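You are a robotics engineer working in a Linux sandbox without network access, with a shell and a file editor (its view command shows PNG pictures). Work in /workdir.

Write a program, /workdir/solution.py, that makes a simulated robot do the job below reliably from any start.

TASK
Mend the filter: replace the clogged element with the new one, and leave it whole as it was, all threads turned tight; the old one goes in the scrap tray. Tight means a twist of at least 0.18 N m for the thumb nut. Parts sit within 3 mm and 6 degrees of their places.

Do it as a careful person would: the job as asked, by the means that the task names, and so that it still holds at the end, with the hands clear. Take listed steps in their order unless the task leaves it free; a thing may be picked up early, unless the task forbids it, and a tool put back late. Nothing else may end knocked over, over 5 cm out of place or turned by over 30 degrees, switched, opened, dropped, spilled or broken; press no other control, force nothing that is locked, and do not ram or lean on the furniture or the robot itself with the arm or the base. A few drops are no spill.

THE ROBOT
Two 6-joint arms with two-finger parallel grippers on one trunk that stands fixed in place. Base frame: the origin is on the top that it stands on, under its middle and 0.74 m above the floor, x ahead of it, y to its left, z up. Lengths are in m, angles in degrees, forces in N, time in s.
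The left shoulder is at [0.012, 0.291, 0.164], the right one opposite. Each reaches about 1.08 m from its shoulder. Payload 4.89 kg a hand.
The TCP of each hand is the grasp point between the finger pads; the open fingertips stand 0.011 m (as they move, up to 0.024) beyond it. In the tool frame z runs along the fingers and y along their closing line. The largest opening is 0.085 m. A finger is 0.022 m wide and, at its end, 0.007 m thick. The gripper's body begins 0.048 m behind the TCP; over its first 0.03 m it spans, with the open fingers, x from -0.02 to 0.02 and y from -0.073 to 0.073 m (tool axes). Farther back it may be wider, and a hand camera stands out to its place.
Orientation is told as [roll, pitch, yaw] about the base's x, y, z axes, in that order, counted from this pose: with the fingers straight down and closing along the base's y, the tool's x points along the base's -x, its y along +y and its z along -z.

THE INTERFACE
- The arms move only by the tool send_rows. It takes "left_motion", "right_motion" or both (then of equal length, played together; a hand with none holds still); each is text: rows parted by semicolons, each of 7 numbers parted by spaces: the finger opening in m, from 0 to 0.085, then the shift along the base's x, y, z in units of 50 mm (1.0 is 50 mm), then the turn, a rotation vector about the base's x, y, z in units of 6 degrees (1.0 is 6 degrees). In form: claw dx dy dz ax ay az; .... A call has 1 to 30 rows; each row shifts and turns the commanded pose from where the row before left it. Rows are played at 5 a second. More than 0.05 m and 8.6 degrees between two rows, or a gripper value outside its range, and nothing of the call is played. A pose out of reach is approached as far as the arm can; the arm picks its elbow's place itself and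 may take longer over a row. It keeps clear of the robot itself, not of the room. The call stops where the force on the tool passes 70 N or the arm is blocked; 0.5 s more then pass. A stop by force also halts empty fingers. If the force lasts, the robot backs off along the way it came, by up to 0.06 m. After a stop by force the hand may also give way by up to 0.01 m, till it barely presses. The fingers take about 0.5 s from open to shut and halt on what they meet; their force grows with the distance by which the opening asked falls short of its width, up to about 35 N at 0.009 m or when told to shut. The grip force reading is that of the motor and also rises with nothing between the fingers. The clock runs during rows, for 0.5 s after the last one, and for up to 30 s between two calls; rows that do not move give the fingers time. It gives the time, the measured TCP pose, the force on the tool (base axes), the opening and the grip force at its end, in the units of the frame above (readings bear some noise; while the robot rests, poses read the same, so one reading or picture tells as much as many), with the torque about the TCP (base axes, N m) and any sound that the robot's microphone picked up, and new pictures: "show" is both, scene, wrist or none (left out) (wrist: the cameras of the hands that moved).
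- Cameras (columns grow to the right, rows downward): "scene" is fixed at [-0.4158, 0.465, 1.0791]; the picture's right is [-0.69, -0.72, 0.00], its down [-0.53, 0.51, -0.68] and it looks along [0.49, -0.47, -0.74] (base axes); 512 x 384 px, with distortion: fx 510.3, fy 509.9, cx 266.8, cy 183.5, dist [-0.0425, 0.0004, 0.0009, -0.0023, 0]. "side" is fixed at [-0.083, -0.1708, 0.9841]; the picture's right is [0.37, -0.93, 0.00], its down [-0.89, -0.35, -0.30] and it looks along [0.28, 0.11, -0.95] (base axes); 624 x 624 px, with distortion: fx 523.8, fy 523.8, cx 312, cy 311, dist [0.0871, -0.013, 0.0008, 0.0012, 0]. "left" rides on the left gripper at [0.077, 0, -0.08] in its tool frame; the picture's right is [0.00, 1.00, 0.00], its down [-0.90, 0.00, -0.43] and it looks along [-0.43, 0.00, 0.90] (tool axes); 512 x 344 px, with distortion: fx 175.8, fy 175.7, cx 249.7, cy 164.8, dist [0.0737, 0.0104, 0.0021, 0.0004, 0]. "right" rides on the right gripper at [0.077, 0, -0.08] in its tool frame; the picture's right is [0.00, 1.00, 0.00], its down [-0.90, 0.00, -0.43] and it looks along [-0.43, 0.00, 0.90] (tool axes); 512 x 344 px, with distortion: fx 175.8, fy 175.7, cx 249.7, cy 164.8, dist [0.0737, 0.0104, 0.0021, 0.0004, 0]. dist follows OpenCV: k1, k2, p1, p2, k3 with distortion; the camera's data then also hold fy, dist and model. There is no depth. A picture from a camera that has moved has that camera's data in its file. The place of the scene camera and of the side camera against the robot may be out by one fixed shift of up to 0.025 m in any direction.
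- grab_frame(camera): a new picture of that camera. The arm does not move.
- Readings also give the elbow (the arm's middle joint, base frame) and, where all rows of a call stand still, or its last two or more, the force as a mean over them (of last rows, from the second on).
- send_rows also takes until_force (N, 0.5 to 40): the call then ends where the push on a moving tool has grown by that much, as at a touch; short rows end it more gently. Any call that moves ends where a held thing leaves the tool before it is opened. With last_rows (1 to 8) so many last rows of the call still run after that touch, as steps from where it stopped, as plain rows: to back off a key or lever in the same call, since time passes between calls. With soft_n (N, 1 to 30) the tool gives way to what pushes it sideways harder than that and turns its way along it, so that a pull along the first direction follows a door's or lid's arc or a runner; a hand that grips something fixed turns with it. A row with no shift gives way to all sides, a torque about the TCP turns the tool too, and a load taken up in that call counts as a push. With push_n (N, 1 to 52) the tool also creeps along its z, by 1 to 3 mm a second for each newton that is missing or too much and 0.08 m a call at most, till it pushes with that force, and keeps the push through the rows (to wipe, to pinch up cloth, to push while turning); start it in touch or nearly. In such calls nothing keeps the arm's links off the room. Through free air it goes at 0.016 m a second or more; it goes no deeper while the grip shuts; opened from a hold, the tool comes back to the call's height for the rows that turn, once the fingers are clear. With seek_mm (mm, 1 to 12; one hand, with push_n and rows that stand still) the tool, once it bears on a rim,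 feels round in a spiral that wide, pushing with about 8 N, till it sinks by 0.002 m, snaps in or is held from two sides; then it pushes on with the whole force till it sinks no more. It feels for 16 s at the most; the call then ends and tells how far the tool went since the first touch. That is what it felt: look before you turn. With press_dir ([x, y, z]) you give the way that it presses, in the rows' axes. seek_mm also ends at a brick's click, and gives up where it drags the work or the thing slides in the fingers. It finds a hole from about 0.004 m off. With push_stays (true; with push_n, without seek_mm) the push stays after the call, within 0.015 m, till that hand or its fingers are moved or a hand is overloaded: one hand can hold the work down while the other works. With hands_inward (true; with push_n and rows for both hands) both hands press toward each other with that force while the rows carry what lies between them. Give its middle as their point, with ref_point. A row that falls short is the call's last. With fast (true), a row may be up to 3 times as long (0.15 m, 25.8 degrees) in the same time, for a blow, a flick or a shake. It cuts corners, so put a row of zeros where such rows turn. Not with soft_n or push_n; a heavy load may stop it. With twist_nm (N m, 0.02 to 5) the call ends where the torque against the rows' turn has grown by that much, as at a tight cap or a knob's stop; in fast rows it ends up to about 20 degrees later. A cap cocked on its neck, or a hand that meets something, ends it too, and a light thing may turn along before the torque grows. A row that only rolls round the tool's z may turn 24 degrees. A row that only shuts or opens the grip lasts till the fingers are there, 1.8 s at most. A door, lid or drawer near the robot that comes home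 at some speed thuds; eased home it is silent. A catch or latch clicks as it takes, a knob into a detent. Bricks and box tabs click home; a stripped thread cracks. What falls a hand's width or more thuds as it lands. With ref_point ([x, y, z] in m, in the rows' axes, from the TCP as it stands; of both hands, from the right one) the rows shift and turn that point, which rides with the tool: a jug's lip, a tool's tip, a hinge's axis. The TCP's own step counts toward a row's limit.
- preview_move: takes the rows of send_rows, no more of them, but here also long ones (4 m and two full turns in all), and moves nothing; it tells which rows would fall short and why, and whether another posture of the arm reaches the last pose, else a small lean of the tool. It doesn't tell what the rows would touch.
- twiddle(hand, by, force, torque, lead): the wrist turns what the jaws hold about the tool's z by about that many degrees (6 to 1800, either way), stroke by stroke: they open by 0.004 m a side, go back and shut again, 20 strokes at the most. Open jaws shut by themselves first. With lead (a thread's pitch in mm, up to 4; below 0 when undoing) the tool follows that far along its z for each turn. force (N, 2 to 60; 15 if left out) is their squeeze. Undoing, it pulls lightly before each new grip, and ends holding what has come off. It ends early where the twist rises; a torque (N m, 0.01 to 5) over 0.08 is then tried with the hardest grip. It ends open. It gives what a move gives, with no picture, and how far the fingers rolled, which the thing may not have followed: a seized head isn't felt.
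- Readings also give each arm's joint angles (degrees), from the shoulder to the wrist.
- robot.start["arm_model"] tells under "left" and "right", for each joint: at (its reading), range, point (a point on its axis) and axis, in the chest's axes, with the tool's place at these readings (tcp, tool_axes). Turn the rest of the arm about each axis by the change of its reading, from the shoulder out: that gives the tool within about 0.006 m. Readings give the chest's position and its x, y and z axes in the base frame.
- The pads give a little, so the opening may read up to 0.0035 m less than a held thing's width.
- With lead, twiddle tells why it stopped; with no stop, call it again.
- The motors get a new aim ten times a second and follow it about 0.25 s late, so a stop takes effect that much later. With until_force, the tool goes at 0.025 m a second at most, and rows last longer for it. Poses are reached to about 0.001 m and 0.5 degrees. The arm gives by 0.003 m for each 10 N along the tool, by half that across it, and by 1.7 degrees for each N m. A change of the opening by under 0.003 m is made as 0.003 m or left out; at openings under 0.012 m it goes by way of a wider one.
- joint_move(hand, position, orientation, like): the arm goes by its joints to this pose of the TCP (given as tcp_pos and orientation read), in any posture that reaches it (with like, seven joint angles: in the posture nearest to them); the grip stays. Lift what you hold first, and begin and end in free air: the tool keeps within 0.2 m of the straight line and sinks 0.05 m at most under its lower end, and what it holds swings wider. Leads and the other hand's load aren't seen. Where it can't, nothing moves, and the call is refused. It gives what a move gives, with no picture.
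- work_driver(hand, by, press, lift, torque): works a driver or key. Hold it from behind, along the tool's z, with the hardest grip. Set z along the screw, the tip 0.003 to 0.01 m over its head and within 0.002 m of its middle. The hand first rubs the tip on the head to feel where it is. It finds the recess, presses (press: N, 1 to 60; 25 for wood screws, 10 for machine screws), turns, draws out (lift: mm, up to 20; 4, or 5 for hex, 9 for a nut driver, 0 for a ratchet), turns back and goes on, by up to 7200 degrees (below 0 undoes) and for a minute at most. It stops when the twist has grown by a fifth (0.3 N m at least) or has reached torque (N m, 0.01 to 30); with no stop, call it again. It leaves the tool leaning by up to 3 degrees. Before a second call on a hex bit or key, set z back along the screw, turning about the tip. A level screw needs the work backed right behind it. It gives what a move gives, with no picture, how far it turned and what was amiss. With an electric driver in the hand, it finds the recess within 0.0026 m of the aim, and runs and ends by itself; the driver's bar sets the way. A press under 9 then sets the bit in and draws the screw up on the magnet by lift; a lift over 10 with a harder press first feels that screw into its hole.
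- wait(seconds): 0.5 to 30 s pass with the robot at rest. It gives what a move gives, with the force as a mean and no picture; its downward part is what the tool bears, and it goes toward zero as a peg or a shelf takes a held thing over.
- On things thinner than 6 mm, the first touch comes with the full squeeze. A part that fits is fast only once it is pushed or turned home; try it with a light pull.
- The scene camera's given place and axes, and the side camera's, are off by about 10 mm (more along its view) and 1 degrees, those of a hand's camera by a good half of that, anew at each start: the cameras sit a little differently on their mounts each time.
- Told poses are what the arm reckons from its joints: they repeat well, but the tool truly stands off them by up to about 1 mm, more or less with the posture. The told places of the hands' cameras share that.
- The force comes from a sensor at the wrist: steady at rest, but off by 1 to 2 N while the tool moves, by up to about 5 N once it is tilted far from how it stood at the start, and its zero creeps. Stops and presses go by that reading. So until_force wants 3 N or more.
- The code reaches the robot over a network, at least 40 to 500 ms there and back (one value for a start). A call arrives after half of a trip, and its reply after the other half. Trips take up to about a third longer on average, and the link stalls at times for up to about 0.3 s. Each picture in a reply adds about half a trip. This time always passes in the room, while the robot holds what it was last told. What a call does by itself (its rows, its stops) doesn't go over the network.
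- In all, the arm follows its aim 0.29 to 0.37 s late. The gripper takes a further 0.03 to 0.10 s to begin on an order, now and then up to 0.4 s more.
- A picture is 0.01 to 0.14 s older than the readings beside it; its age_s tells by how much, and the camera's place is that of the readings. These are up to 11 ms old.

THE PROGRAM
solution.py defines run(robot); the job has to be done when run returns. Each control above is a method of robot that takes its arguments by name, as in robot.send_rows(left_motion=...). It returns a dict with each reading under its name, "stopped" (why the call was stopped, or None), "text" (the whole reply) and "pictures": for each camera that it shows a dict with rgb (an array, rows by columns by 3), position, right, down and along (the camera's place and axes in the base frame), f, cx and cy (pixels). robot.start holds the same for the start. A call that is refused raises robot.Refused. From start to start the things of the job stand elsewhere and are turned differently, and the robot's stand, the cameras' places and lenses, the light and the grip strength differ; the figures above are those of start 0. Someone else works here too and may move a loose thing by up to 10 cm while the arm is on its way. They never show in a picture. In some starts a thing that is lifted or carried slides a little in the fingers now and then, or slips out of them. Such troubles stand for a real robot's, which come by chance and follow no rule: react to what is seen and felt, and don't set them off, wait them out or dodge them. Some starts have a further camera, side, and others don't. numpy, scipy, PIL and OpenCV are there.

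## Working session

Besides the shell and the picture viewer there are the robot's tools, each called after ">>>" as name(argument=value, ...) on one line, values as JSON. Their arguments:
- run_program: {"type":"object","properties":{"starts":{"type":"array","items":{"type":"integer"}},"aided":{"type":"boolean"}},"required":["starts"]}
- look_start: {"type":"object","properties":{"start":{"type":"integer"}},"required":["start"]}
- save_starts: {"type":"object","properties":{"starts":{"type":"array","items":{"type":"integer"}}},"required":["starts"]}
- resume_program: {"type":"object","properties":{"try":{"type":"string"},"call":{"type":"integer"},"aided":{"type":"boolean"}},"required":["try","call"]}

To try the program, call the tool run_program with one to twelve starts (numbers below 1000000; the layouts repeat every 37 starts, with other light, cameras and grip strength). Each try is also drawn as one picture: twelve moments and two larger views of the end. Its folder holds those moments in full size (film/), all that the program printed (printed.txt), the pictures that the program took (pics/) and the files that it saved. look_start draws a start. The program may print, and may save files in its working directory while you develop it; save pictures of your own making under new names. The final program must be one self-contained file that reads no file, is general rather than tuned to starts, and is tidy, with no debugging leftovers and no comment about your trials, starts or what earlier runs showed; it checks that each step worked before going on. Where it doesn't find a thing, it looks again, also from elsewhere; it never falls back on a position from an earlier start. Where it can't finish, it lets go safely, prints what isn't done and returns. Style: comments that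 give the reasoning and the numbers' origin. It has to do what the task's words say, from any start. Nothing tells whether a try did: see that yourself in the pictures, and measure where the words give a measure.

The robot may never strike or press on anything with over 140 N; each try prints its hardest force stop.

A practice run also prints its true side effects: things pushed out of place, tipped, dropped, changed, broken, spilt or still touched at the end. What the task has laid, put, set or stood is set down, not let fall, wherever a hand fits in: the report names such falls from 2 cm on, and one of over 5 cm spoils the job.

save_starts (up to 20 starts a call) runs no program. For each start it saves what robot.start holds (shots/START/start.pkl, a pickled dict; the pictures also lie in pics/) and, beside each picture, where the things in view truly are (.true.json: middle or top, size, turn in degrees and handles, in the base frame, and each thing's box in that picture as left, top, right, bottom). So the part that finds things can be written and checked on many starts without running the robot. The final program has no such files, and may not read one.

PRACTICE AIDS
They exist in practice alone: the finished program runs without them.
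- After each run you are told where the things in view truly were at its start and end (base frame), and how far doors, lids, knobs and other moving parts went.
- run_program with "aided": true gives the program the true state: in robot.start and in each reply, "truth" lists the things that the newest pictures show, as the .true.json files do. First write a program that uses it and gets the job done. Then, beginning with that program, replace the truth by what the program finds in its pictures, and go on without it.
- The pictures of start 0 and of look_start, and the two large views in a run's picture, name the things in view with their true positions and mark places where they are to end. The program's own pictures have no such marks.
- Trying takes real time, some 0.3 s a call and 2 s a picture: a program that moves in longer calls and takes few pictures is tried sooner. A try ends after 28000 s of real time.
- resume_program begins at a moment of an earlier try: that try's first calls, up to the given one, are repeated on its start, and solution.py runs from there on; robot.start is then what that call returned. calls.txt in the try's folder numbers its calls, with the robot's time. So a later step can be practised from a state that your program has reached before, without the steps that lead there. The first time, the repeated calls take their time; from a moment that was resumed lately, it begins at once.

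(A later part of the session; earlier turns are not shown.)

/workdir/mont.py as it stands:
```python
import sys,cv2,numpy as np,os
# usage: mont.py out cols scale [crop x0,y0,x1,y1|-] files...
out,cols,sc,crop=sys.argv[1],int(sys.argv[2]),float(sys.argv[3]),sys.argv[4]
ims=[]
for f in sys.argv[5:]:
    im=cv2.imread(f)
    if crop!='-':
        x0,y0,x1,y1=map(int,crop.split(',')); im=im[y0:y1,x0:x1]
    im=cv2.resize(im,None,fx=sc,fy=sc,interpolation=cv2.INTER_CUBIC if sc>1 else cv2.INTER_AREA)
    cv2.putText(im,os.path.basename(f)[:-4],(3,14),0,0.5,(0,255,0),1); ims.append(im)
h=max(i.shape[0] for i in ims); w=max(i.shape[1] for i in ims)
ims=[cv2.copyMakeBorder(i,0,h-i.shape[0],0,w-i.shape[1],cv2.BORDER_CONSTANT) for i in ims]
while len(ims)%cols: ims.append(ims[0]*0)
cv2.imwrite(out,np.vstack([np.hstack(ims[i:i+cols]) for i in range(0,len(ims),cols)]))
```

```bash
cd /workdir; ls runs; grep -h '^#' runs/011*/printed.txt runs/012*/printed.txt; ls runs/011*/pics/*.png | xargs -n1 basename | tr '\n' ' '
```

```text
003_start1
004_start0
005_start0
006_start0
007_start0
008_start0
009_start0
010_start0
011_start3
011_start6
# left 0.038 0.122   .   .   .   .   .   .   .   .   .   .   .   .   .   .   .   . 
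# left 0.03 0.108   .   .   .   .   .   .   .   .   .   .   .   .   .   .   .   . 
# left 0.062 0.1   .   .   .   .   .   .   .   .   .   .   .   .   .   .   .   . 
# left 0.062 0.112   .   .   .   .   .   .   .   .   .   .   .   .   .   .   .   . 
# left 0.05 0.085   .   .   .   .   .   .   .   .   .   .   .   .   .   .   .   . 
# right 0.038 0.122   .   .   .   .   .   .   .   .   .   .   .   .   .   .   .   . 
# right 0.03 0.108   .   .   .   .   .   .   .   .   .   .   .   .   .   .   .   . 
# right 0.062 0.1   .   .   .   .   .   .   .   .   .   .   .   .   .   .   .   . 
# right 0.062 0.112   .   .   .   .   .   .   .   .   .   .   .   .   .   .   .   . 
# right 0.05 0.085   .   .   .   .   .   .   .   .   .   .   .   .   .   .   .   . 
# left 0.038 0.122   .   .   .   .   .   .   .   .   .   .   .   .   .   .   .   . 
# left 0.03 0.108   .   .   .   .   .   .   .   .   .   .   .   .   .   .   .   . 
# left 0.062 0.1   .   .   .   .   .   .   .   .   .   .   .   .   .   .   .   . 
# left 0.062 0.112   .   .   .   .   .   .   .   .   .   .   .   .   .   .   .   . 
# left 0.05 0.085   .   .   .   .   .   .   .   .   .   .   .   .   .   .   .   . 
# right 0.038 0.122   .   .   .   .   .   .   .   .   .   .   .   .   .   .   .   . 
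# right 0.03 0.108   .   .   .   .   .   .   .   .   .   .   .   .   .   .   .   . 
# right 0.062 0.1   .   .   .   .   .   .   .   .   .   .   .   .   .   .   .   . 
# right 0.062 0.112   .   .   .   .   .   .   .   .   .   .   .   .   .   .   .   . 
# right 0.05 0.085   .   .   .   .   .   .   .   .   .   .   .   .   .   .   .   . 
000_left.png 000_right.png 000_scene.png 000_side.png 001_left.png 002_left.png 004_left.png 005_left.png 099_right.png 101_right.png 000_left.png 000_right.png 000_scene.png 000_side.png 001_left.png 002_left.png 004_left.png 005_left.png 098_right.png 100_right.png grep: runs/012*/printed.txt: No such file or directory
```

```bash
cd /workdir; python3 mont.py v/a.png 3 1.25 - runs/011_start3/pics/00{1,4,5}_left.png runs/011_start6/pics/00{1,4,5}_left.png runs/011_start3/pics/099_right.png runs/011_start6/pics/{098,100}_right.png
```

```text
(no output)
```

View /workdir/v/a.png

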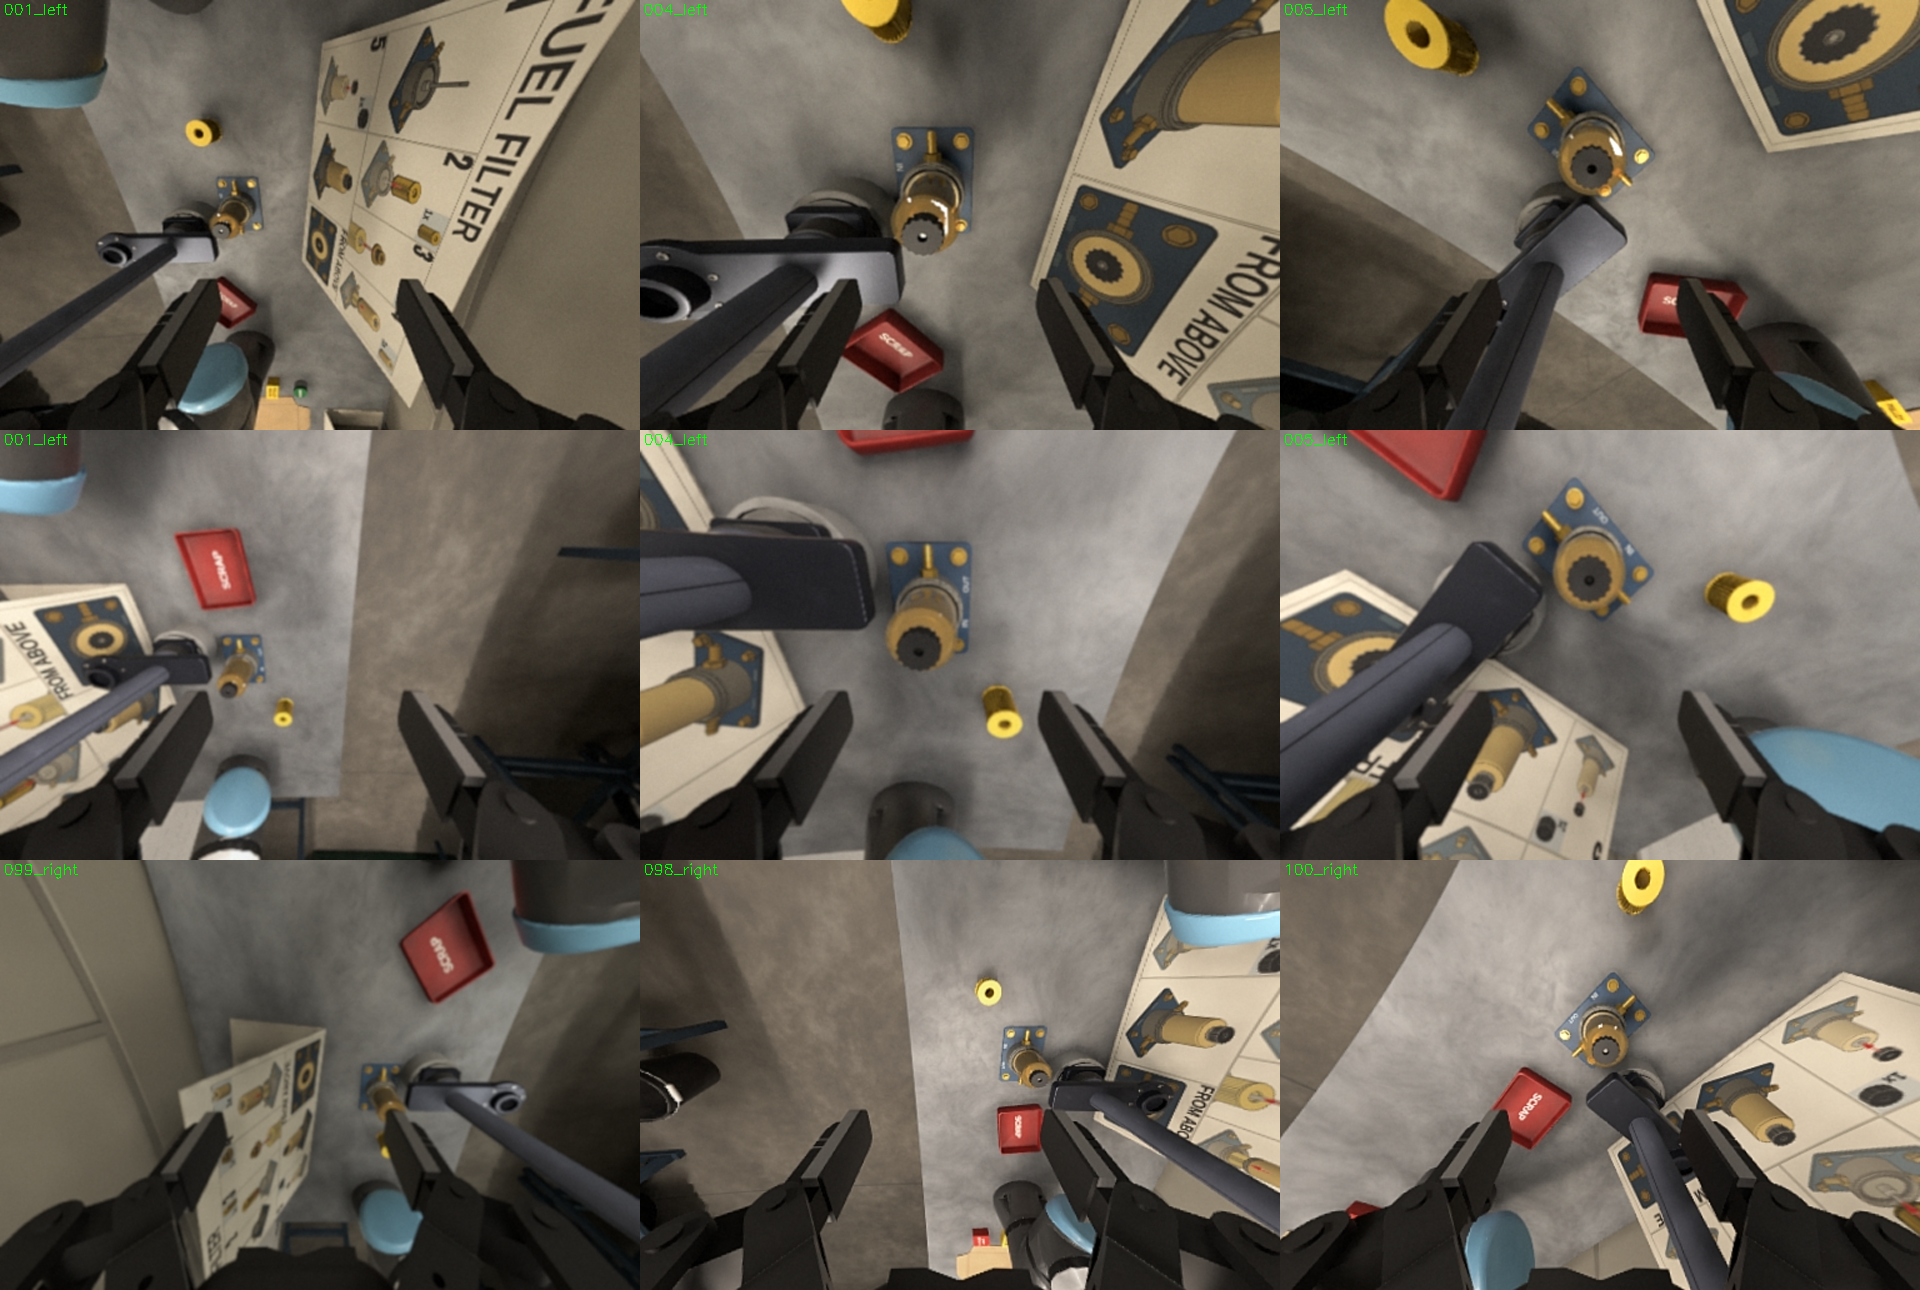

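```bash
cd /workdir; cat > lib1.py <<'E'
import numpy as np
from scipy.spatial.transform import Rotation as Rot
DOWN=np.diag([-1.,1,-1])
def axes(pose): return Rot.from_euler('xyz',pose[3:],degrees=True).as_matrix()@DOWN
class Hand:
    def __init__(s,robot,name,grip=0.085):
        s.robot,s.name=robot,name; s.side=1 if name=='left' else -1
        s.read(robot.start); s.aim=s.pose.copy(); s.aim[3:5]=0; s.grip=grip; s.v=True
    def read(s,rd):
        n=s.name; s.rd=rd; q=rd[n+'_joint angles']; s.q=q
        s.pose=np.r_[rd[n+'_tcp_pos'],rd[n+'_orientation']]
        s.pose[5]+=360*round((s.side*(q[6]-q[0])-s.pose[5])/360)
        s.force=np.array(rd[n+'_wrist_force']); s.torque=np.array(rd[n+'_torque']); s.opening=rd[n+'_opening']
    def rows(s,a,b,g,step,turn):
        roll=np.allclose(a[3:5],b[3:5]) and np.linalg.norm(a[:3]-b[:3])<0.001
        n=int(max(1,np.ceil(np.linalg.norm(b[:3]-a[:3])/step-1e-6),np.ceil(np.abs(b[3:]-a[3:]).max()/(turn or 8)-1e-6)))
        P=np.linspace(a,b,n+1)
        return [' '.join('%.5f'%v for v in [g,*(q[:3]-p[:3])/0.05,*Rot.from_matrix(axes(q)@axes(p).T).as_rotvec(degrees=True)/6]) for p,q in zip(P,P[1:])]
    def go(s,xy=None,z=None,yaw=None,g=None,step=0.03,turn=None,hold=0,free=True,tag='',**kw):
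        b=s.aim.copy()
        if xy is not None: b[:2]=xy
        if z is not None: b[2]=z
        if yaw is not None: b[5]=yaw
        b[3:5]=0
        if g is not None: s.grip=g
        rows=s.rows(s.aim,b,s.grip,step,turn)+['%.5f 0 0 0 0 0 0'%s.grip]*hold
        for i in range(0,len(rows),30):
            rd=s.robot.send_rows(**{s.name+'_motion':';'.join(rows[i:i+30])},**kw)
            if rd['stopped']: break
        s.read(rd); s.aim=b
        if rd['stopped']: s.aim=s.pose.copy(); s.aim[3:5]=0
        elif free: s.aim[:3]+=(s.pose-b)[:3]*(1 if np.abs(s.pose-b)[:3].max()>0.002 else 0.4)
        if s.v: s.say(tag)
        return rd
    def say(s,tag=''):
        rd=s.rd
        ex=[l[:110] for l in rd['text'].split('\n') if not l.startswith(('t:','left_','right_','chest','head pan','left joints','right joints'))]
        print(tag,rd['t'],np.round(s.pose[:3]*1000,1).tolist(),s.pose[3:].round(1).tolist(),'F',s.force.tolist(),'Tz',s.torque[2],'op',s.opening,*ex)
def tr(rd,*names):
    for t in rd.get('truth',[]):
        if t['name'] in names: print('      ',t['name'],t.get('centre'),t.get('yaw'),t.get('tilt'),t.get('foot_top_z'))
E
cat > solution.py <<'E'
import os,sys,pickle,re
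sys.path.insert(0,'/workdir')
from lib1 import *
def run(robot):
    F=np.array([0.145,-0.01])
    A=Hand(robot,'left'); A.v=False
    A.go([0.25,0.1],0.33,-135); A.go(F,0.2,g=0.04); A.go(F,0.122,hold=2); A.v=True
    for yaw in (-180,-135,-90):
        for off in (-0.0012,0,0.0012):
            y=np.array([-np.sin(np.radians(yaw)),np.cos(np.radians(yaw))])
            A.v=False; A.go(F+off*y,0.135,yaw,g=0.04); A.v=True
            A.go(F+off*y,0.122,hold=3,tag='open'); f0=A.force; p0=A.pose
            A.v=False; A.go(g=0.0,hold=4,free=False)
            print('  yaw',yaw,'pos along y',round((p0[:2]-F)@y*1000,2),'->',round((A.pose[:2]-F)@y*1000,2),'Fy',round((A.force-f0)[:2]@y,1),'Fz',round((A.force-f0)[2],1),A.opening,A.rd['left_gripper_force'])
            A.go(g=0.04,free=False)
    A.go(F,0.122,-180); A.v=True; A.go(g=0,hold=3,free=False)
    for k in range(10): A.go(yaw=A.aim[5]+(1 if k<4 else 4),hold=2,free=False,tag='undo')
    A.go(yaw=-120,free=False,hold=2); tr(robot.grab_frame(camera='left'),'thumb nut')
    A.go(yaw=-150,free=False,hold=2,tag='back')
    for k in range(14): A.go(yaw=A.aim[5]-4,hold=2,free=False,tag='tight')
    tr(robot.grab_frame(camera='left'),'thumb nut','filter bowl')
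E
```

```text
(no output)
```

>>> run_program(starts=[0], aided=true)

```text
start 0: the program ran to its end; ended at 97 s after 69 calls; force stops 0; side effects: ff nut is still touched; picture: runs/012_start0/film.png
truly, at the start (base frame, m): new element middle [0.076, 0.121, 0.024], turned -176.0 degrees; spring seat middle [0.145, -0.01, 0.086], turned -90.0 degrees; filter bowl middle [0.145, -0.01, 0.064], turned -90.0 degrees; thumb nut middle [0.145, -0.01, 0.104], turned -90.0 degrees; clogged element middle [0.145, -0.01, 0.056], turned -90.0 degrees; scrap tray top [0.07, -0.176, 0.004], turned -112.0 degrees; filter leaflet middle [0.389, -0.018, 0.133], turned -84.0 degrees
truly, at the end (base frame, m): new element middle [0.076, 0.121, 0.024], turned -176.0 degrees; spring seat middle [0.145, -0.01, 0.086], turned -90.0 degrees; filter bowl middle [0.145, -0.01, 0.064], turned -90.0 degrees; thumb nut middle [0.145, -0.01, 0.104], turned -112.0 degrees; clogged element middle [0.145, -0.01, 0.056], turned -90.0 degrees; scrap tray top [0.07, -0.176, 0.004], turned -112.0 degrees; scrap tray middle [0.07, -0.176, 0.013], turned -112.0 degrees; filter leaflet middle [0.389, -0.018, 0.133], turned -84.0 degrees
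.2, 2.5, 0.6] Tz 0.01 op 0.03
undo 64.5 [145.2, -9.7, 122.4] [-0.1, -0.2, -179.2] F [0.0, 0.0, 0.5] Tz -0.07 op 0.03
undo 65.8 [145.2, -9.7, 122.4] [-0.1, -0.2, -178.3] F [0.0, -0.5, 0.3] Tz -0.07 op 0.03
undo 67.0 [145.2, -9.7, 122.4] [-0.1, -0.2, -177.1] F [0.0, -0.5, 0.6] Tz -0.06 op 0.03
undo 68.2 [145.2, -9.7, 122.4] [-0.1, -0.2, -176.2] F [0.1, -0.3, 0.6] Tz -0.06 op 0.03
undo 69.5 [145.2, -9.7, 122.4] [-0.1, -0.2, -172.1] F [-0.2, -0.4, 1.0] Tz -0.05 op 0.03
undo 70.7 [145.2, -9.7, 122.4] [-0.1, -0.2, -167.9] F [0.0, -0.5, 0.4] Tz -0.04 op 0.03
undo 72.0 [145.2, -9.6, 122.4] [-0.1, -0.2, -164.2] F [0.3, -0.7, 0.5] Tz -0.03 op 0.03
undo 73.2 [145.2, -9.6, 122.5] [-0.1, -0.2, -159.9] F [-0.2, -0.7, 0.8] Tz 0.0 op 0.03
undo 74.5 [145.1, -9.6, 122.5] [-0.1, -0.2, -156.0] F [0.3, -0.9, 0.6] Tz 0.0 op 0.03
undo 75.7 [145.1, -9.6, 122.5] [-0.1, -0.2, -152.0] F [-0.1, -0.6, 1.3] Tz 0.0 op 0.03
 77.6 [145.1, -9.6, 122.7] [-0.1, -0.2, -119.8] F [-0.2, -0.6, 0.7] Tz 0.03 op 0.03
       thumb nut [0.145, -0.01, 0.104] -30.0 0 [0.097, 0.112]
back 79.5 [145.2, -9.8, 122.6] [-0.1, -0.2, -150.0] F [0.0, -1.1, 0.7] Tz 0.01 op 0.03
tight 80.7 [145.2, -9.8, 122.6] [-0.1, -0.2, -153.8] F [0.6, -1.0, 0.3] Tz 0.03 op 0.03
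tight 82.0 [145.3, -9.8, 122.6] [-0.1, -0.2, -158.1] F [0.1, -1.1, 0.4] Tz 0.03 op 0.03
tight 83.2 [145.3, -9.8, 122.5] [-0.1, -0.2, -161.7] F [0.4, -0.2, 0.6] Tz 0.03 op 0.03
tight 84.5 [145.3, -9.9, 122.5] [-0.1, -0.2, -166.0] F [0.2, -0.7, 0.6] Tz 0.04 op 0.03
tight 85.7 [145.3, -9.9, 122.5] [-0.1, -0.2, -169.7] F [0.2, -0.8, 0.7] Tz 0.04 op 0.03
tight 86.9 [145.3, -9.9, 122.5] [-0.1, -0.2, -173.8] F [0.2, -1.0, 0.7] Tz 0.06 op 0.03
tight 88.2 [145.3, -9.9, 122.5] [-0.1, -0.2, -177.9] F [0.3, -1.1, 0.8] Tz 0.1 op 0.03
tight 89.4 [145.2, -9.9, 122.5] [-0.1, 0.0, -181.8] F [-0.3, -0.3, 1.6] Tz 0.1 op 0.03
tight 90.7 [145.2, -10.0, 122.5] [-0.1, 0.0, -185.9] F [0.6, -1.5, 0.6] Tz 0.06 op 0.03
tight 91.9 [145.2, -10.0, 122.5] [-0.1, 0.0, -189.7] F [-0.4, -1.7, 0.5] Tz 0.11 op 0.03
tight 93.2 [145.2, -10.0, 122.5] [-0.1, 0.0, -193.5] F [0.0, -3.8, 0.4] Tz 0.03 op 0.03
tight 94.4 [145.1, -10.0, 122.5] [-0.2, -0.1, -197.5] F [-0.1, -1.3, 0.3] Tz 0.15 op 0.03
tight 95.7 [145.1, -10.1, 122.4] [-0.3, 0.0, -201.7] F [-0.2, -1.9, 0.5] Tz 0.09 op 0.03
tight 96.9 [145.1, -10.1, 122.4] [-0.2, -0.1, -205.6] F [0.5, -2.7, 0.4] Tz 0.1 op 0.03
       filter bowl [0.145, -0.01, 0.064] -90.0 0 [0.032, 0.097]
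       thumb nut [0.145, -0.01, 0.104] -112.0 0 [0.096, 0.111]
```

```bash
cd /workdir; grep -v '^open' runs/012*/printed.txt | head -14
```

```text
  yaw -180 pos along y -1.1 -> -0.5 Fy 2.8 Fz 0.8 0.03 34.4
  yaw -180 pos along y 0.7 -> 0.0 Fy -3.0 Fz 0.0 0.03 34.9
  yaw -180 pos along y 1.4 -> -0.1 Fy -5.4 Fz 0.9 0.03 35.0
  yaw -135 pos along y -1.34 -> -0.35 Fy 3.2 Fz 0.4 0.0288 34.9
  yaw -135 pos along y -0.57 -> -0.57 Fy -0.0 Fz 0.7 0.0288 34.2
  yaw -135 pos along y 1.56 -> -0.14 Fy -5.4 Fz 0.8 0.0288 35.3
  yaw -90 pos along y -1.1 -> -0.1 Fy 2.1 Fz 2.0 0.03 34.8
  yaw -90 pos along y -0.0 -> -0.3 Fy -1.6 Fz 0.3 0.03 34.8
  yaw -90 pos along y 1.2 -> -0.1 Fy -4.8 Fz 0.8 0.03 34.8
 63.3 [145.2, -9.8, 122.4] [-0.1, -0.2, -180.1] F [0.2, 2.5, 0.6] Tz 0.01 op 0.03
undo 64.5 [145.2, -9.7, 122.4] [-0.1, -0.2, -179.2] F [0.0, 0.0, 0.5] Tz -0.07 op 0.03
undo 65.8 [145.2, -9.7, 122.4] [-0.1, -0.2, -178.3] F [0.0, -0.5, 0.3] Tz -0.07 op 0.03
undo 67.0 [145.2, -9.7, 122.4] [-0.1, -0.2, -177.1] F [0.0, -0.5, 0.6] Tz -0.06 op 0.03
undo 68.2 [145.2, -9.7, 122.4] [-0.1, -0.2, -176.2] F [0.1, -0.3, 0.6] Tz -0.06 op 0.03
```

```bash
cd /workdir; cat > solution.py <<'E'
import os,sys,pickle,re
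sys.path.insert(0,'/workdir')
from lib1 import *
def run(robot):
    F=np.array([0.1452,-0.010])
    A=Hand(robot,'left',0.0); tot=0
    for s in range(3):
        A.v=False
        A.go(g=0.04,free=False); A.go(F,0.122,-90,turn=20,hold=3); print('zero',A.torque,A.force); A.go(g=0,hold=1,free=False)
        for k in range(12):
            rd=A.go(yaw=A.aim[5]-8,hold=4,free=False); tot+=8
            t=A.torque[2]
            rd=robot.wait(seconds=1.0)
            print(tot,A.pose[5],'T',A.torque.tolist(),'F',A.force.tolist(),'wait',rd['left_torque'][2],[l for l in A.rd['text'].split('\n') if 'heard' in l])
        tr(robot.grab_frame(camera='left'),'thumb nut')
E
```

```text
(no output)
```

>>> resume_program(try="012_start0", call=69, aided=true)

```text
start 0: the program ran to its end; ended at 228 s after 84 calls; force stops 0; side effects: ff nut is still touched; picture: runs/013_start0/film.png
truly, at the start (base frame, m): new element middle [0.076, 0.121, 0.024], turned -176.0 degrees; spring seat middle [0.145, -0.01, 0.086], turned -90.0 degrees; filter bowl middle [0.145, -0.01, 0.064], turned -90.0 degrees; thumb nut middle [0.145, -0.01, 0.104], turned -90.0 degrees; clogged element middle [0.145, -0.01, 0.056], turned -90.0 degrees; scrap tray top [0.07, -0.176, 0.004], turned -112.0 degrees; filter leaflet middle [0.389, -0.018, 0.133], turned -84.0 degrees
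truly, at the end (base frame, m): new element middle [0.076, 0.121, 0.024], turned -176.0 degrees; spring seat middle [0.145, -0.01, 0.086], turned -90.0 degrees; filter bowl middle [0.145, -0.01, 0.064], turned -90.0 degrees; thumb nut middle [0.145, -0.01, 0.104], turned -140.0 degrees; clogged element middle [0.145, -0.01, 0.056], turned -90.0 degrees; scrap tray top [0.07, -0.176, 0.004], turned -112.0 degrees; scrap tray middle [0.07, -0.176, 0.013], turned -112.0 degrees; filter leaflet middle [0.389, -0.018, 0.133], turned -84.0 degrees
, -0.46, 0.18] F [-5.4, -2.7, 0.4] wait 0.3 []
24 -113.6 T [0.12, 0.04, 0.42] F [-7.4, 1.5, 4.8] wait 0.25 []
32 -121.6 T [0.33, 0.25, 0.37] F [-2.7, -0.1, 0.6] wait 0.24 []
40 -130.0 T [0.11, 0.27, 0.33] F [-5.7, -1.6, 0.4] wait 0.21 []
48 -138.0 T [0.33, 0.27, 0.18] F [-2.4, 1.0, 0.6] wait 0.0 []
56 -145.9 T [0.33, 0.09, 0.37] F [-5.0, 4.5, 1.6] wait 0.27 []
64 -153.7 T [0.2, -0.1, 0.38] F [-3.2, 1.0, 0.7] wait 0.28 []
72 -161.9 T [0.42, 0.14, 0.3] F [-3.6, 2.1, 0.5] wait 0.16 []
80 -170.0 T [0.0, -0.1, 0.26] F [-5.9, 5.5, 1.3] wait 0.05 []
88 -178.2 T [0.32, 0.07, 0.26] F [-0.3, 4.5, 0.8] wait -0.04 []
96 -185.6 T [-0.09, 0.1, 0.47] F [-0.6, 1.6, 0.6] wait 0.34 []
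       thumb nut [0.145, -0.01, 0.104] -135.0 0 [0.096, 0.111]
zero [ 0.08 -0.05  0.01] [-0.2 -0.6  0.5]
104 -97.5 T [0.17, 0.12, 0.54] F [-2.5, -0.7, 0.8] wait 0.21 []
112 -105.8 T [0.02, -0.01, 0.4] F [-2.8, -4.7, 0.4] wait 0.07 []
120 -113.9 T [0.24, 0.27, 0.07] F [-3.3, -0.4, 0.5] wait 0.14 []
128 -121.7 T [-0.17, -0.12, 0.38] F [-5.7, -0.9, 0.2] wait 0.21 []
136 -129.7 T [0.16, 0.21, 0.4] F [-6.9, 0.4, 0.6] wait 0.26 []
144 -137.8 T [0.24, 0.15, 0.22] F [-4.9, 2.8, 0.8] wait 0.16 []
152 -146.3 T [0.34, 0.34, 0.06] F [-4.2, -2.1, -0.2] wait -0.04 []
160 -153.7 T [0.33, 0.22, 0.43] F [-5.2, 3.7, 1.6] wait 0.24 []
168 -161.7 T [0.51, 0.15, 0.33] F [-3.0, 2.4, 0.6] wait 0.22 []
176 -169.9 T [-0.04, -0.19, 0.15] F [-1.6, 2.1, -1.3] wait 0.13 []
184 -178.4 T [-0.09, -0.09, 0.07] F [0.2, 1.5, 0.2] wait -0.1 []
192 -185.8 T [0.37, -0.02, 0.39] F [-0.1, -0.5, 0.7] wait 0.05 []
       thumb nut [0.145, -0.01, 0.104] -138.0 0 [0.096, 0.111]
zero [0.12 0.01 0.  ] [ 0.1 -1.   0.7]
200 -97.5 T [0.1, 0.29, 0.52] F [-3.5, -5.4, 0.6] wait 0.28 []
208 -105.9 T [0.11, 0.15, 0.46] F [-4.5, -2.4, 0.7] wait 0.12 []
216 -114.1 T [0.13, 0.0, 0.12] F [-3.8, 2.0, 2.6] wait 0.18 []
224 -121.9 T [0.21, 0.36, 0.19] F [-4.8, -0.2, 0.8] wait -0.03 []
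232 -129.7 T [0.39, 0.2, 0.35] F [-5.8, -1.7, 0.9] wait 0.19 []
240 -137.7 T [-0.02, -0.04, 0.31] F [-4.3, 4.1, 3.3] wait 0.25 []
248 -146.2 T [0.15, 0.18, 0.26] F [-3.0, 0.5, 0.5] wait -0.01 []
256 -153.9 T [0.45, 0.17, 0.2] F [-2.3, 3.3, 2.4] wait 0.17 []
264 -161.8 T [0.18, 0.07, 0.46] F [-3.9, 4.5, 3.3] wait 0.27 []
272 -169.9 T [0.05, -0.09, 0.23] F [2.0, 1.5, 0.3] wait 0.17 []
280 -178.2 T [0.27, 0.0, 0.14] F [1.6, -3.7, -2.7] wait -0.04 []
288 -185.8 T [0.5, -0.03, 0.23] F [2.0, -3.5, -1.1] wait 0.29 []
       thumb nut [0.145, -0.01, 0.104] -140.0 0 [0.096, 0.111]
```

```bash
cd /workdir; cat > solution.py <<'E'
import os,sys,pickle,re
sys.path.insert(0,'/workdir')
from lib1 import *
def nut(robot):
    return [t['yaw'] for t in robot.grab_frame(camera='left')['truth'] if t['name']=='thumb nut']
def run(robot):
    F=np.array([0.1452,-0.010])
    A=Hand(robot,'left'); A.v=False
    A.go([0.25,0.1],0.33,-135); A.go(F,0.2,g=0.04); A.go(F,0.122,-150,hold=2)
    for tw in (0.3,0.2,0.12):
        A.go(F,0.122,-150,g=0.04,turn=20); A.go(g=0,hold=1,free=False)
        rd=A.go(yaw=-144,turn=3,free=False,twist_nm=tw); print('undo',tw,A.pose[5],A.torque[2],rd['stopped'],nut(robot))
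        A.go(g=0.04,free=False)
    for rate in (3,10,24):
        A.go(F,0.122,-190,g=0.04,turn=20); A.go(g=0,hold=1,free=False); A.go(yaw=-80,turn=20,free=False); A.go(g=0.04,free=False); print('loose',nut(robot))
        for tw in ((0.06,0.1,0.14,0.18,0.22,0.26,0.3) if rate==3 else (0.12,0.12,0.2,0.25)):
            A.go(F,0.122,-90,g=0.04,turn=20); A.go(g=0,hold=2,free=False); t0=A.torque[2]
            rd=A.go(yaw=-90-(90 if rate==3 else 120),turn=rate,free=False,twist_nm=tw); print(rate,tw,'turned',-90-A.pose[5],t0,A.torque[2],(rd['stopped'] or '')[:75],nut(robot))
            A.go(g=0.04,free=False)
    A.go(F,0.122,-190,g=0.04,turn=20); A.go(g=0,hold=1,free=False); A.go(yaw=-80,turn=20,free=False); A.go(g=0.04,free=False); print('loose',nut(robot))
    rd=robot.twiddle(hand='left',by=300,lead=1.0,torque=0.2); A.read(rd); A.say(); print(rd['text'][-400:],nut(robot))
E
```

```text
(no output)
```

>>> run_program(starts=[0], aided=true)

```text
start 0: the program ran to its end; ended at 146 s after 115 calls; force stops 0; side effects: none; picture: runs/014_start0/film.png
truly, at the start (base frame, m): new element middle [0.076, 0.121, 0.024], turned -176.0 degrees; spring seat middle [0.145, -0.01, 0.086], turned -90.0 degrees; filter bowl middle [0.145, -0.01, 0.064], turned -90.0 degrees; thumb nut middle [0.145, -0.01, 0.104], turned -90.0 degrees; clogged element middle [0.145, -0.01, 0.056], turned -90.0 degrees; scrap tray top [0.07, -0.176, 0.004], turned -112.0 degrees; filter leaflet middle [0.389, -0.018, 0.133], turned -84.0 degrees
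truly, at the end (base frame, m): new element middle [0.076, 0.121, 0.024], turned -176.0 degrees; spring seat middle [0.145, -0.01, 0.086], turned -90.0 degrees; filter bowl middle [0.145, -0.01, 0.064], turned -90.0 degrees; thumb nut middle [0.145, -0.01, 0.104], turned -103.0 degrees; clogged element middle [0.145, -0.01, 0.056], turned -90.0 degrees; scrap tray top [0.07, -0.176, 0.004], turned -112.0 degrees; scrap tray middle [0.07, -0.176, 0.013], turned -112.0 degrees; filter leaflet middle [0.389, -0.018, 0.133], turned -84.0 degrees
 [-84.0]
undo 0.2 -144.0 -0.04 None [-78.0]
undo 0.12 -144.1 -0.03 None [-72.0]
loose [38.0]
3 0.06 turned 90.1 0.0 0.03  [-52.0]
3 0.1 turned 33.599999999999994 0.01 -0.08 stopped in row 12 (left hand): the torque grew by the amount asked; the com [-85.0]
3 0.14 turned 6.799999999999997 0.02 -0.11 stopped in row 3 (left hand): the torque grew by the amount asked; the comm [-92.0]
3 0.18 turned 5.0 0.01 -0.18 stopped in row 3 (left hand): the torque grew by the amount asked; the comm [-98.0]
3 0.22 turned 4.799999999999997 0.01 -0.19 stopped in row 3 (left hand): the torque grew by the amount asked; the comm [-103.0]
3 0.26 turned 1.5 -0.04 -0.2 stopped in row 3 (left hand): the torque grew by the amount asked; the comm [-105.0]
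3 0.3 turned 6.200000000000003 0.11 -0.21 stopped in row 3 (left hand): the torque grew by the amount asked; the comm [-111.0]
loose [-2.0]
10 0.12 turned 82.9 -0.01 -0.08 stopped in row 10 (left hand): the torque grew by the amount asked; the com [-85.0]
10 0.12 turned 6.400000000000006 -0.02 -0.12 stopped in row 3 (left hand): the torque grew by the amount asked; the comm [-91.0]
10 0.2 turned 8.900000000000006 0.01 -0.21 stopped in row 3 (left hand): the torque grew by the amount asked; the comm [-100.0]
10 0.25 turned 9.299999999999997 0.08 -0.36 stopped in row 3 (left hand): the torque grew by the amount asked; the comm [-113.0]
loose [-3.0]
24 0.12 turned 86.4 0.01 -0.09 stopped in row 5 (left hand): the torque grew by the amount asked; the comm [-91.0]
24 0.12 turned 3.4000000000000057 0.02 -0.12 stopped in row 2 (left hand): the torque grew by the amount asked; the comm [-94.0]
24 0.2 turned 13.299999999999997 -0.01 -0.21 stopped in row 3 (left hand): the torque grew by the amount asked; the comm [-102.0]
24 0.25 turned 10.700000000000003 -0.01 -0.4 stopped in row 3 (left hand): the torque grew by the amount asked; the comm [-117.0]
loose [-6.0]
 146.3 [144.3, -9.6, 122.8] [0.4, -0.2, -175.2] F [-0.1, -0.6, 0.6] Tz 0.02 op 0.0439 fingers rolled: 81.0 strokes: 3 stopped: the twist at the wrist rose to the torque asked for
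 [-0.03, 0.13, -0.21]
right_torque: [0.01, -0.02, -0.01]
right_opening: 0.0852
right_gripper_force: 0.0
right_joint angles: [1.7, -7.8, 0.0, 100.5, 92.7, 90.0, 1.7]
right_elbow: [0.002, -0.415, 0.5851]
chest position: [-0.0001, 0.0001, 0.1639]
chest axes: [[1.0, 0.0, 0.0], [0.0, 1.0, 0.0], [0.0, 0.0, 1.0]]
fingers rolled: 81.0
strokes: 3
stopped: the twist at the wrist rose to the torque asked for [-103.0]
```

```bash
cd /workdir; cat > solution.py <<'E'
import os,sys,pickle,re
sys.path.insert(0,'/workdir')
from lib1 import *
F=np.array([0.1450,-0.0103])
def test(A,name,top,home,offs,seek=True):
    robot=A.robot
    for off in offs:
        A.go(F,top+0.012); p=F+np.array(off)/1000
        A.go(p,top+0.012); A.go(p,top,hold=1); p0=A.pose[:2]-F
        rd=A.go(p,home-0.003,step=0.0015,until_force=4)
        print(name,off,'was',(p0*1000).round(1),'-> dz',round((A.pose[2]-home)*1000,1),((A.pose[:2]-F)*1000).round(1),A.force,bool(rd['stopped']),A.opening)
        if seek and A.pose[2]>home+0.003 and off==offs[-1]:
            rd=robot.send_rows(left_motion=';'.join(['%.4f 0 0 0 0 0 0'%A.grip]*5),push_n=6,seek_mm=4); A.read(rd); A.say('seek'); A.aim=A.pose.copy(); print(rd['text'][-250:])
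        A.go(z=top,step=0.005)
    rd=A.go(F,top+0.012,show='wrist'); tr(rd,name)
def put(A,P,z):
    A.go(z=0.2); A.go(P); A.go(z=z+0.01); A.go(z=z-0.005,step=0.002,until_force=4); A.go(g=A.opening+0.016); A.go(z=0.2)
def run(robot):
    A=Hand(robot,'left'); A.v=False
    A.go([0.25,0.1],0.33,-195); A.go(F,0.2,g=0.04); A.go(F,0.122,hold=2)
    for k in range(30):
        z=0.122+k*0.000333
        A.go(g=0,free=False); A.go(z=z+0.00033,yaw=-75,turn=24,free=False)
        if k>15:
            A.go(z=z+0.0025,hold=2,free=False); print(k,A.pose[2],A.force)
            if A.force[2]>-1.5: break
        A.go(g=0.04,free=False); A.go(F,z+0.00033,yaw=-195,turn=24)
    A.go(z=0.15,step=0.004); A.go(F,yaw=-135)
    offs=[(0,0),(0.7,0),(0,-1.2),(-1.8,0),(0,2.5)]
    test(A,'thumb nut',0.138,0.1285,offs)
    put(A,[0.2,0.17],0.026)
    A.go(F,g=0.07); A.go(F,0.104); A.go(g=0.046,hold=1,free=False); A.go(z=0.125,step=0.004)
    test(A,'filter bowl',0.122,0.104,offs)
    put(A,[0.22,0.09],0.072)
    A.go(F,g=0.04); A.go(F,0.108); A.go(g=0.01,hold=1,free=False); A.go(z=0.15,step=0.004)
    test(A,'spring seat',0.141,0.108,offs)
    put(A,[0.22,-0.1],0.028)
    A.go(F,g=0.06); A.go(F,0.085); A.go(g=0.033,hold=1,free=False); A.go(z=0.11,step=0.004)
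    test(A,'clogged element',0.102,0.085,[(0,0),(0,-1.2),(-1.8,0),(0,2.5),(3.5,0)])
E
```

```text
(no output)
```

>>> run_program(starts=[0], aided=true)

```text
start 0: the program ran to its end; ended at 333 s after 220 calls; force stops 0; side effects: ff worn is still touched; picture: runs/015_start0/film.png
truly, at the start (base frame, m): new element middle [0.076, 0.121, 0.024], turned -176.0 degrees; spring seat middle [0.145, -0.01, 0.086], turned -90.0 degrees; filter bowl middle [0.145, -0.01, 0.064], turned -90.0 degrees; thumb nut middle [0.145, -0.01, 0.104], turned -90.0 degrees; clogged element middle [0.145, -0.01, 0.056], turned -90.0 degrees; scrap tray top [0.07, -0.176, 0.004], turned -112.0 degrees; filter leaflet middle [0.389, -0.018, 0.133], turned -84.0 degrees
truly, at the end (base frame, m): new element middle [0.076, 0.121, 0.024], turned -176.0 degrees; spring seat middle [0.221, -0.1, 0.006], turned -90.0 degrees; filter bowl middle [0.221, 0.089, 0.032], turned -90.0 degrees; thumb nut middle [0.2, 0.17, 0.008], turned -29.0 degrees; clogged element middle [0.145, -0.011, 0.086], turned -90.0 degrees; scrap tray top [0.07, -0.176, 0.004], turned -112.0 degrees; scrap tray middle [0.07, -0.176, 0.013], turned -112.0 degrees; filter leaflet middle [0.389, -0.018, 0.133], turned -84.0 degrees
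0004, -0.0127] stopped in row 5 (left hand): it sank and bears again, or is held from two sides; the commanded pose is now th
, -0.0004, -0.0127]
chest position: [-0.0001, 0.0001, 0.1639]
chest axes: [[1.0, 0.0, 0.0], [0.0, 1.0, 0.0], [0.0, 0.0, 1.0]]
stopped in row 5 (left hand): it sank and bears again, or is held from two sides; the commanded pose is now the measured one
       filter bowl [0.145, -0.01, 0.094] -90.0 0 [0.062, 0.126]
spring seat (0, 0) was [ 0.1 -0.1] -> dz -0.2 [-0.2 -0.2] [ 0.3 -0.6  1. ] True 0.0187
spring seat (0.7, 0) was [0.8 0.6] -> dz -0.1 [0.2 0.2] [-0.1 -0.6  0.9] True 0.0187
spring seat (0, -1.2) was [-0.6 -1.3] -> dz 25.8 [-0.2 -1.1] [-0.2 -0.2  1.2] True 0.0187
spring seat (-1.8, 0) was [-1.7  0.1] -> dz 0.0 [-1.2 -0.5] [ 0.5 -1.1  0.8] True 0.0187
spring seat (0, 2.5) was [0.  2.9] -> dz 27.1 [-0.2  3.3] [ 0.  -0.7  0.9] True 0.0187
seek 272.8 [144.1, -9.8, 108.0] [0.1, -0.8, -134.5] F [-0.2, -0.6, 1.5] Tz 0.02 op 0.0187 the left tool went since the first touch: [-0.0008, -0.0025, -0.027] stopped in row 5 (left hand): it sank and bears again, or is held from two sides; the commanded pose is now th
8, -0.0025, -0.027]
chest position: [-0.0001, 0.0001, 0.1639]
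chest axes: [[1.0, 0.0, 0.0], [0.0, 1.0, 0.0], [0.0, 0.0, 1.0]]
stopped in row 5 (left hand): it sank and bears again, or is held from two sides; the commanded pose is now the measured one
       spring seat [0.146, -0.01, 0.131] -90.0 1 [0.125, 0.137]
clogged element (0, 0) was [0. 0.] -> dz -0.2 [ 0.  -0.2] [ 0.2 -0.6  0.8] True 0.0384
clogged element (0, -1.2) was [-0.1 -1.2] -> dz 6.9 [-0.3 -0.6] [0.4 0.1 1.6] True 0.0384
clogged element (-1.8, 0) was [-1.8  0.8] -> dz -0.1 [-0.9  0.2] [ 0.5 -0.8  0.8] True 0.0384
clogged element (0, 2.5) was [-0.1  2.4] -> dz 2.6 [-0.3  1.4] [ 0.  -1.4  0.4] True 0.0384
clogged element (3.5, 0) was [3.7 0.3] -> dz 9.7 [3.  0.3] [-0.3 -0.5  1.7] True 0.0384
seek 330.8 [145.9, -9.9, 85.2] [0.1, 0.7, -135.3] F [0.1, -0.6, 1.5] Tz 0.01 op 0.0389 the left tool went since the first touch: [-0.002, 0.0005, -0.0091] stopped in row 5 (left hand): it sank and bears again, or is held from two sides; the commanded pose is now th
2, 0.0005, -0.0091]
chest position: [-0.0001, 0.0001, 0.1639]
chest axes: [[1.0, 0.0, 0.0], [0.0, 1.0, 0.0], [0.0, 0.0, 1.0]]
stopped in row 5 (left hand): it sank and bears again, or is held from two sides; the commanded pose is now the measured one
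       clogged element [0.145, -0.011, 0.086] -90.0 2 [0.06, 0.111]
```

```bash
cd /workdir; grep -v '^left\|^right\|^chest' runs/015*/printed.txt | cut -c1-260 | head -30
```

```text
16 0.1278 [ 0.5 -1.5 -5.6]
17 0.1282 [ 0.1 -1.4 -6.4]
18 0.131 [-0.4 -0.3  0.3]
thumb nut (0, 0) was [-0.3  0.7] -> dz 1.0 [-0.3  0.6] [ 0.  -0.3  0.8] True 0.0288
thumb nut (0.7, 0) was [0.4 0. ] -> dz 4.8 [ 1.2 -0.7] [ 0.  -0.4  1.2] True 0.0288
thumb nut (0, -1.2) was [ 0.1 -1.2] -> dz 5.0 [ 0.1 -1.1] [ 0.  -0.2  1.5] True 0.0288
thumb nut (-1.8, 0) was [-2.2 -0.3] -> dz 4.9 [-1.8 -0.5] [ 0.4 -0.7  1.2] True 0.0288
thumb nut (0, 2.5) was [0.3 2.7] -> dz 4.6 [0.5 1.6] [ 0.4 -1.5  1.8] True 0.0288
seek 154.5 [144.6, -10.0, 129.9] [-0.1, 0.5, -134.5] F [0.9, -1.5, 1.3] Tz 0.01 op 0.0288 the left tool went since the first touch: [-0.0005, -0.0016, -0.0033] stopped in row 5 (left hand): it sank and bears again, or is held from two sides; the commanded pose
, -0.0016, -0.0033]
stopped in row 5 (left hand): it sank and bears again, or is held from two sides; the commanded pose is now the measured one
       thumb nut [0.145, -0.01, 0.13] -29.0 1 [0.123, 0.138]
filter bowl (0, 0) was [ 0.1 -0.2] -> dz -0.2 [ 0.2 -0.3] [-0.2 -0.3  1.5] True 0.0528
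filter bowl (0.7, 0) was [1.6 0.4] -> dz 11.5 [ 0.5 -0.1] [-0.4 -0.8 -0.2] True 0.0528
filter bowl (0, -1.2) was [-0.3 -0.7] -> dz 12.0 [-0.3 -0.6] [-0.2 -0.5  0. ] True 0.0528
filter bowl (-1.8, 0) was [-2.   0.3] -> dz 12.3 [-1.5  0.3] [ 0.7 -0.7  0.8] True 0.0528
filter bowl (0, 2.5) was [-0.4  2.9] -> dz 13.6 [0.  2.3] [ 0.4 -1.8  0.8] True 0.0528
seek 206.3 [144.5, -9.0, 103.9] [0.0, 0.0, -134.5] F [0.1, -0.6, 1.1] Tz 0.02 op 0.0528 the left tool went since the first touch: [-0.0004, -0.0004, -0.0127] stopped in row 5 (left hand): it sank and bears again, or is held from two sides; the commanded pose i
, -0.0004, -0.0127]
stopped in row 5 (left hand): it sank and bears again, or is held from two sides; the commanded pose is now the measured one
       filter bowl [0.145, -0.01, 0.094] -90.0 0 [0.062, 0.126]
spring seat (0, 0) was [ 0.1 -0.1] -> dz -0.2 [-0.2 -0.2] [ 0.3 -0.6  1. ] True 0.0187
spring seat (0.7, 0) was [0.8 0.6] -> dz -0.1 [0.2 0.2] [-0.1 -0.6  0.9] True 0.0187
spring seat (0, -1.2) was [-0.6 -1.3] -> dz 25.8 [-0.2 -1.1] [-0.2 -0.2  1.2] True 0.0187
spring seat (-1.8, 0) was [-1.7  0.1] -> dz 0.0 [-1.2 -0.5] [ 0.5 -1.1  0.8] True 0.0187
spring seat (0, 2.5) was [0.  2.9] -> dz 27.1 [-0.2  3.3] [ 0.  -0.7  0.9] True 0.0187
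seek 272.8 [144.1, -9.8, 108.0] [0.1, -0.8, -134.5] F [-0.2, -0.6, 1.5] Tz 0.02 op 0.0187 the left tool went since the first touch: [-0.0008, -0.0025, -0.027] stopped in row 5 (left hand): it sank and bears again, or is held from two sides; the commanded pose 
8, -0.0025, -0.027]
stopped in row 5 (left hand): it sank and bears again, or is held from two sides; the commanded pose is now the measured one
       spring seat [0.146, -0.01, 0.131] -90.0 1 [0.125, 0.137]
```

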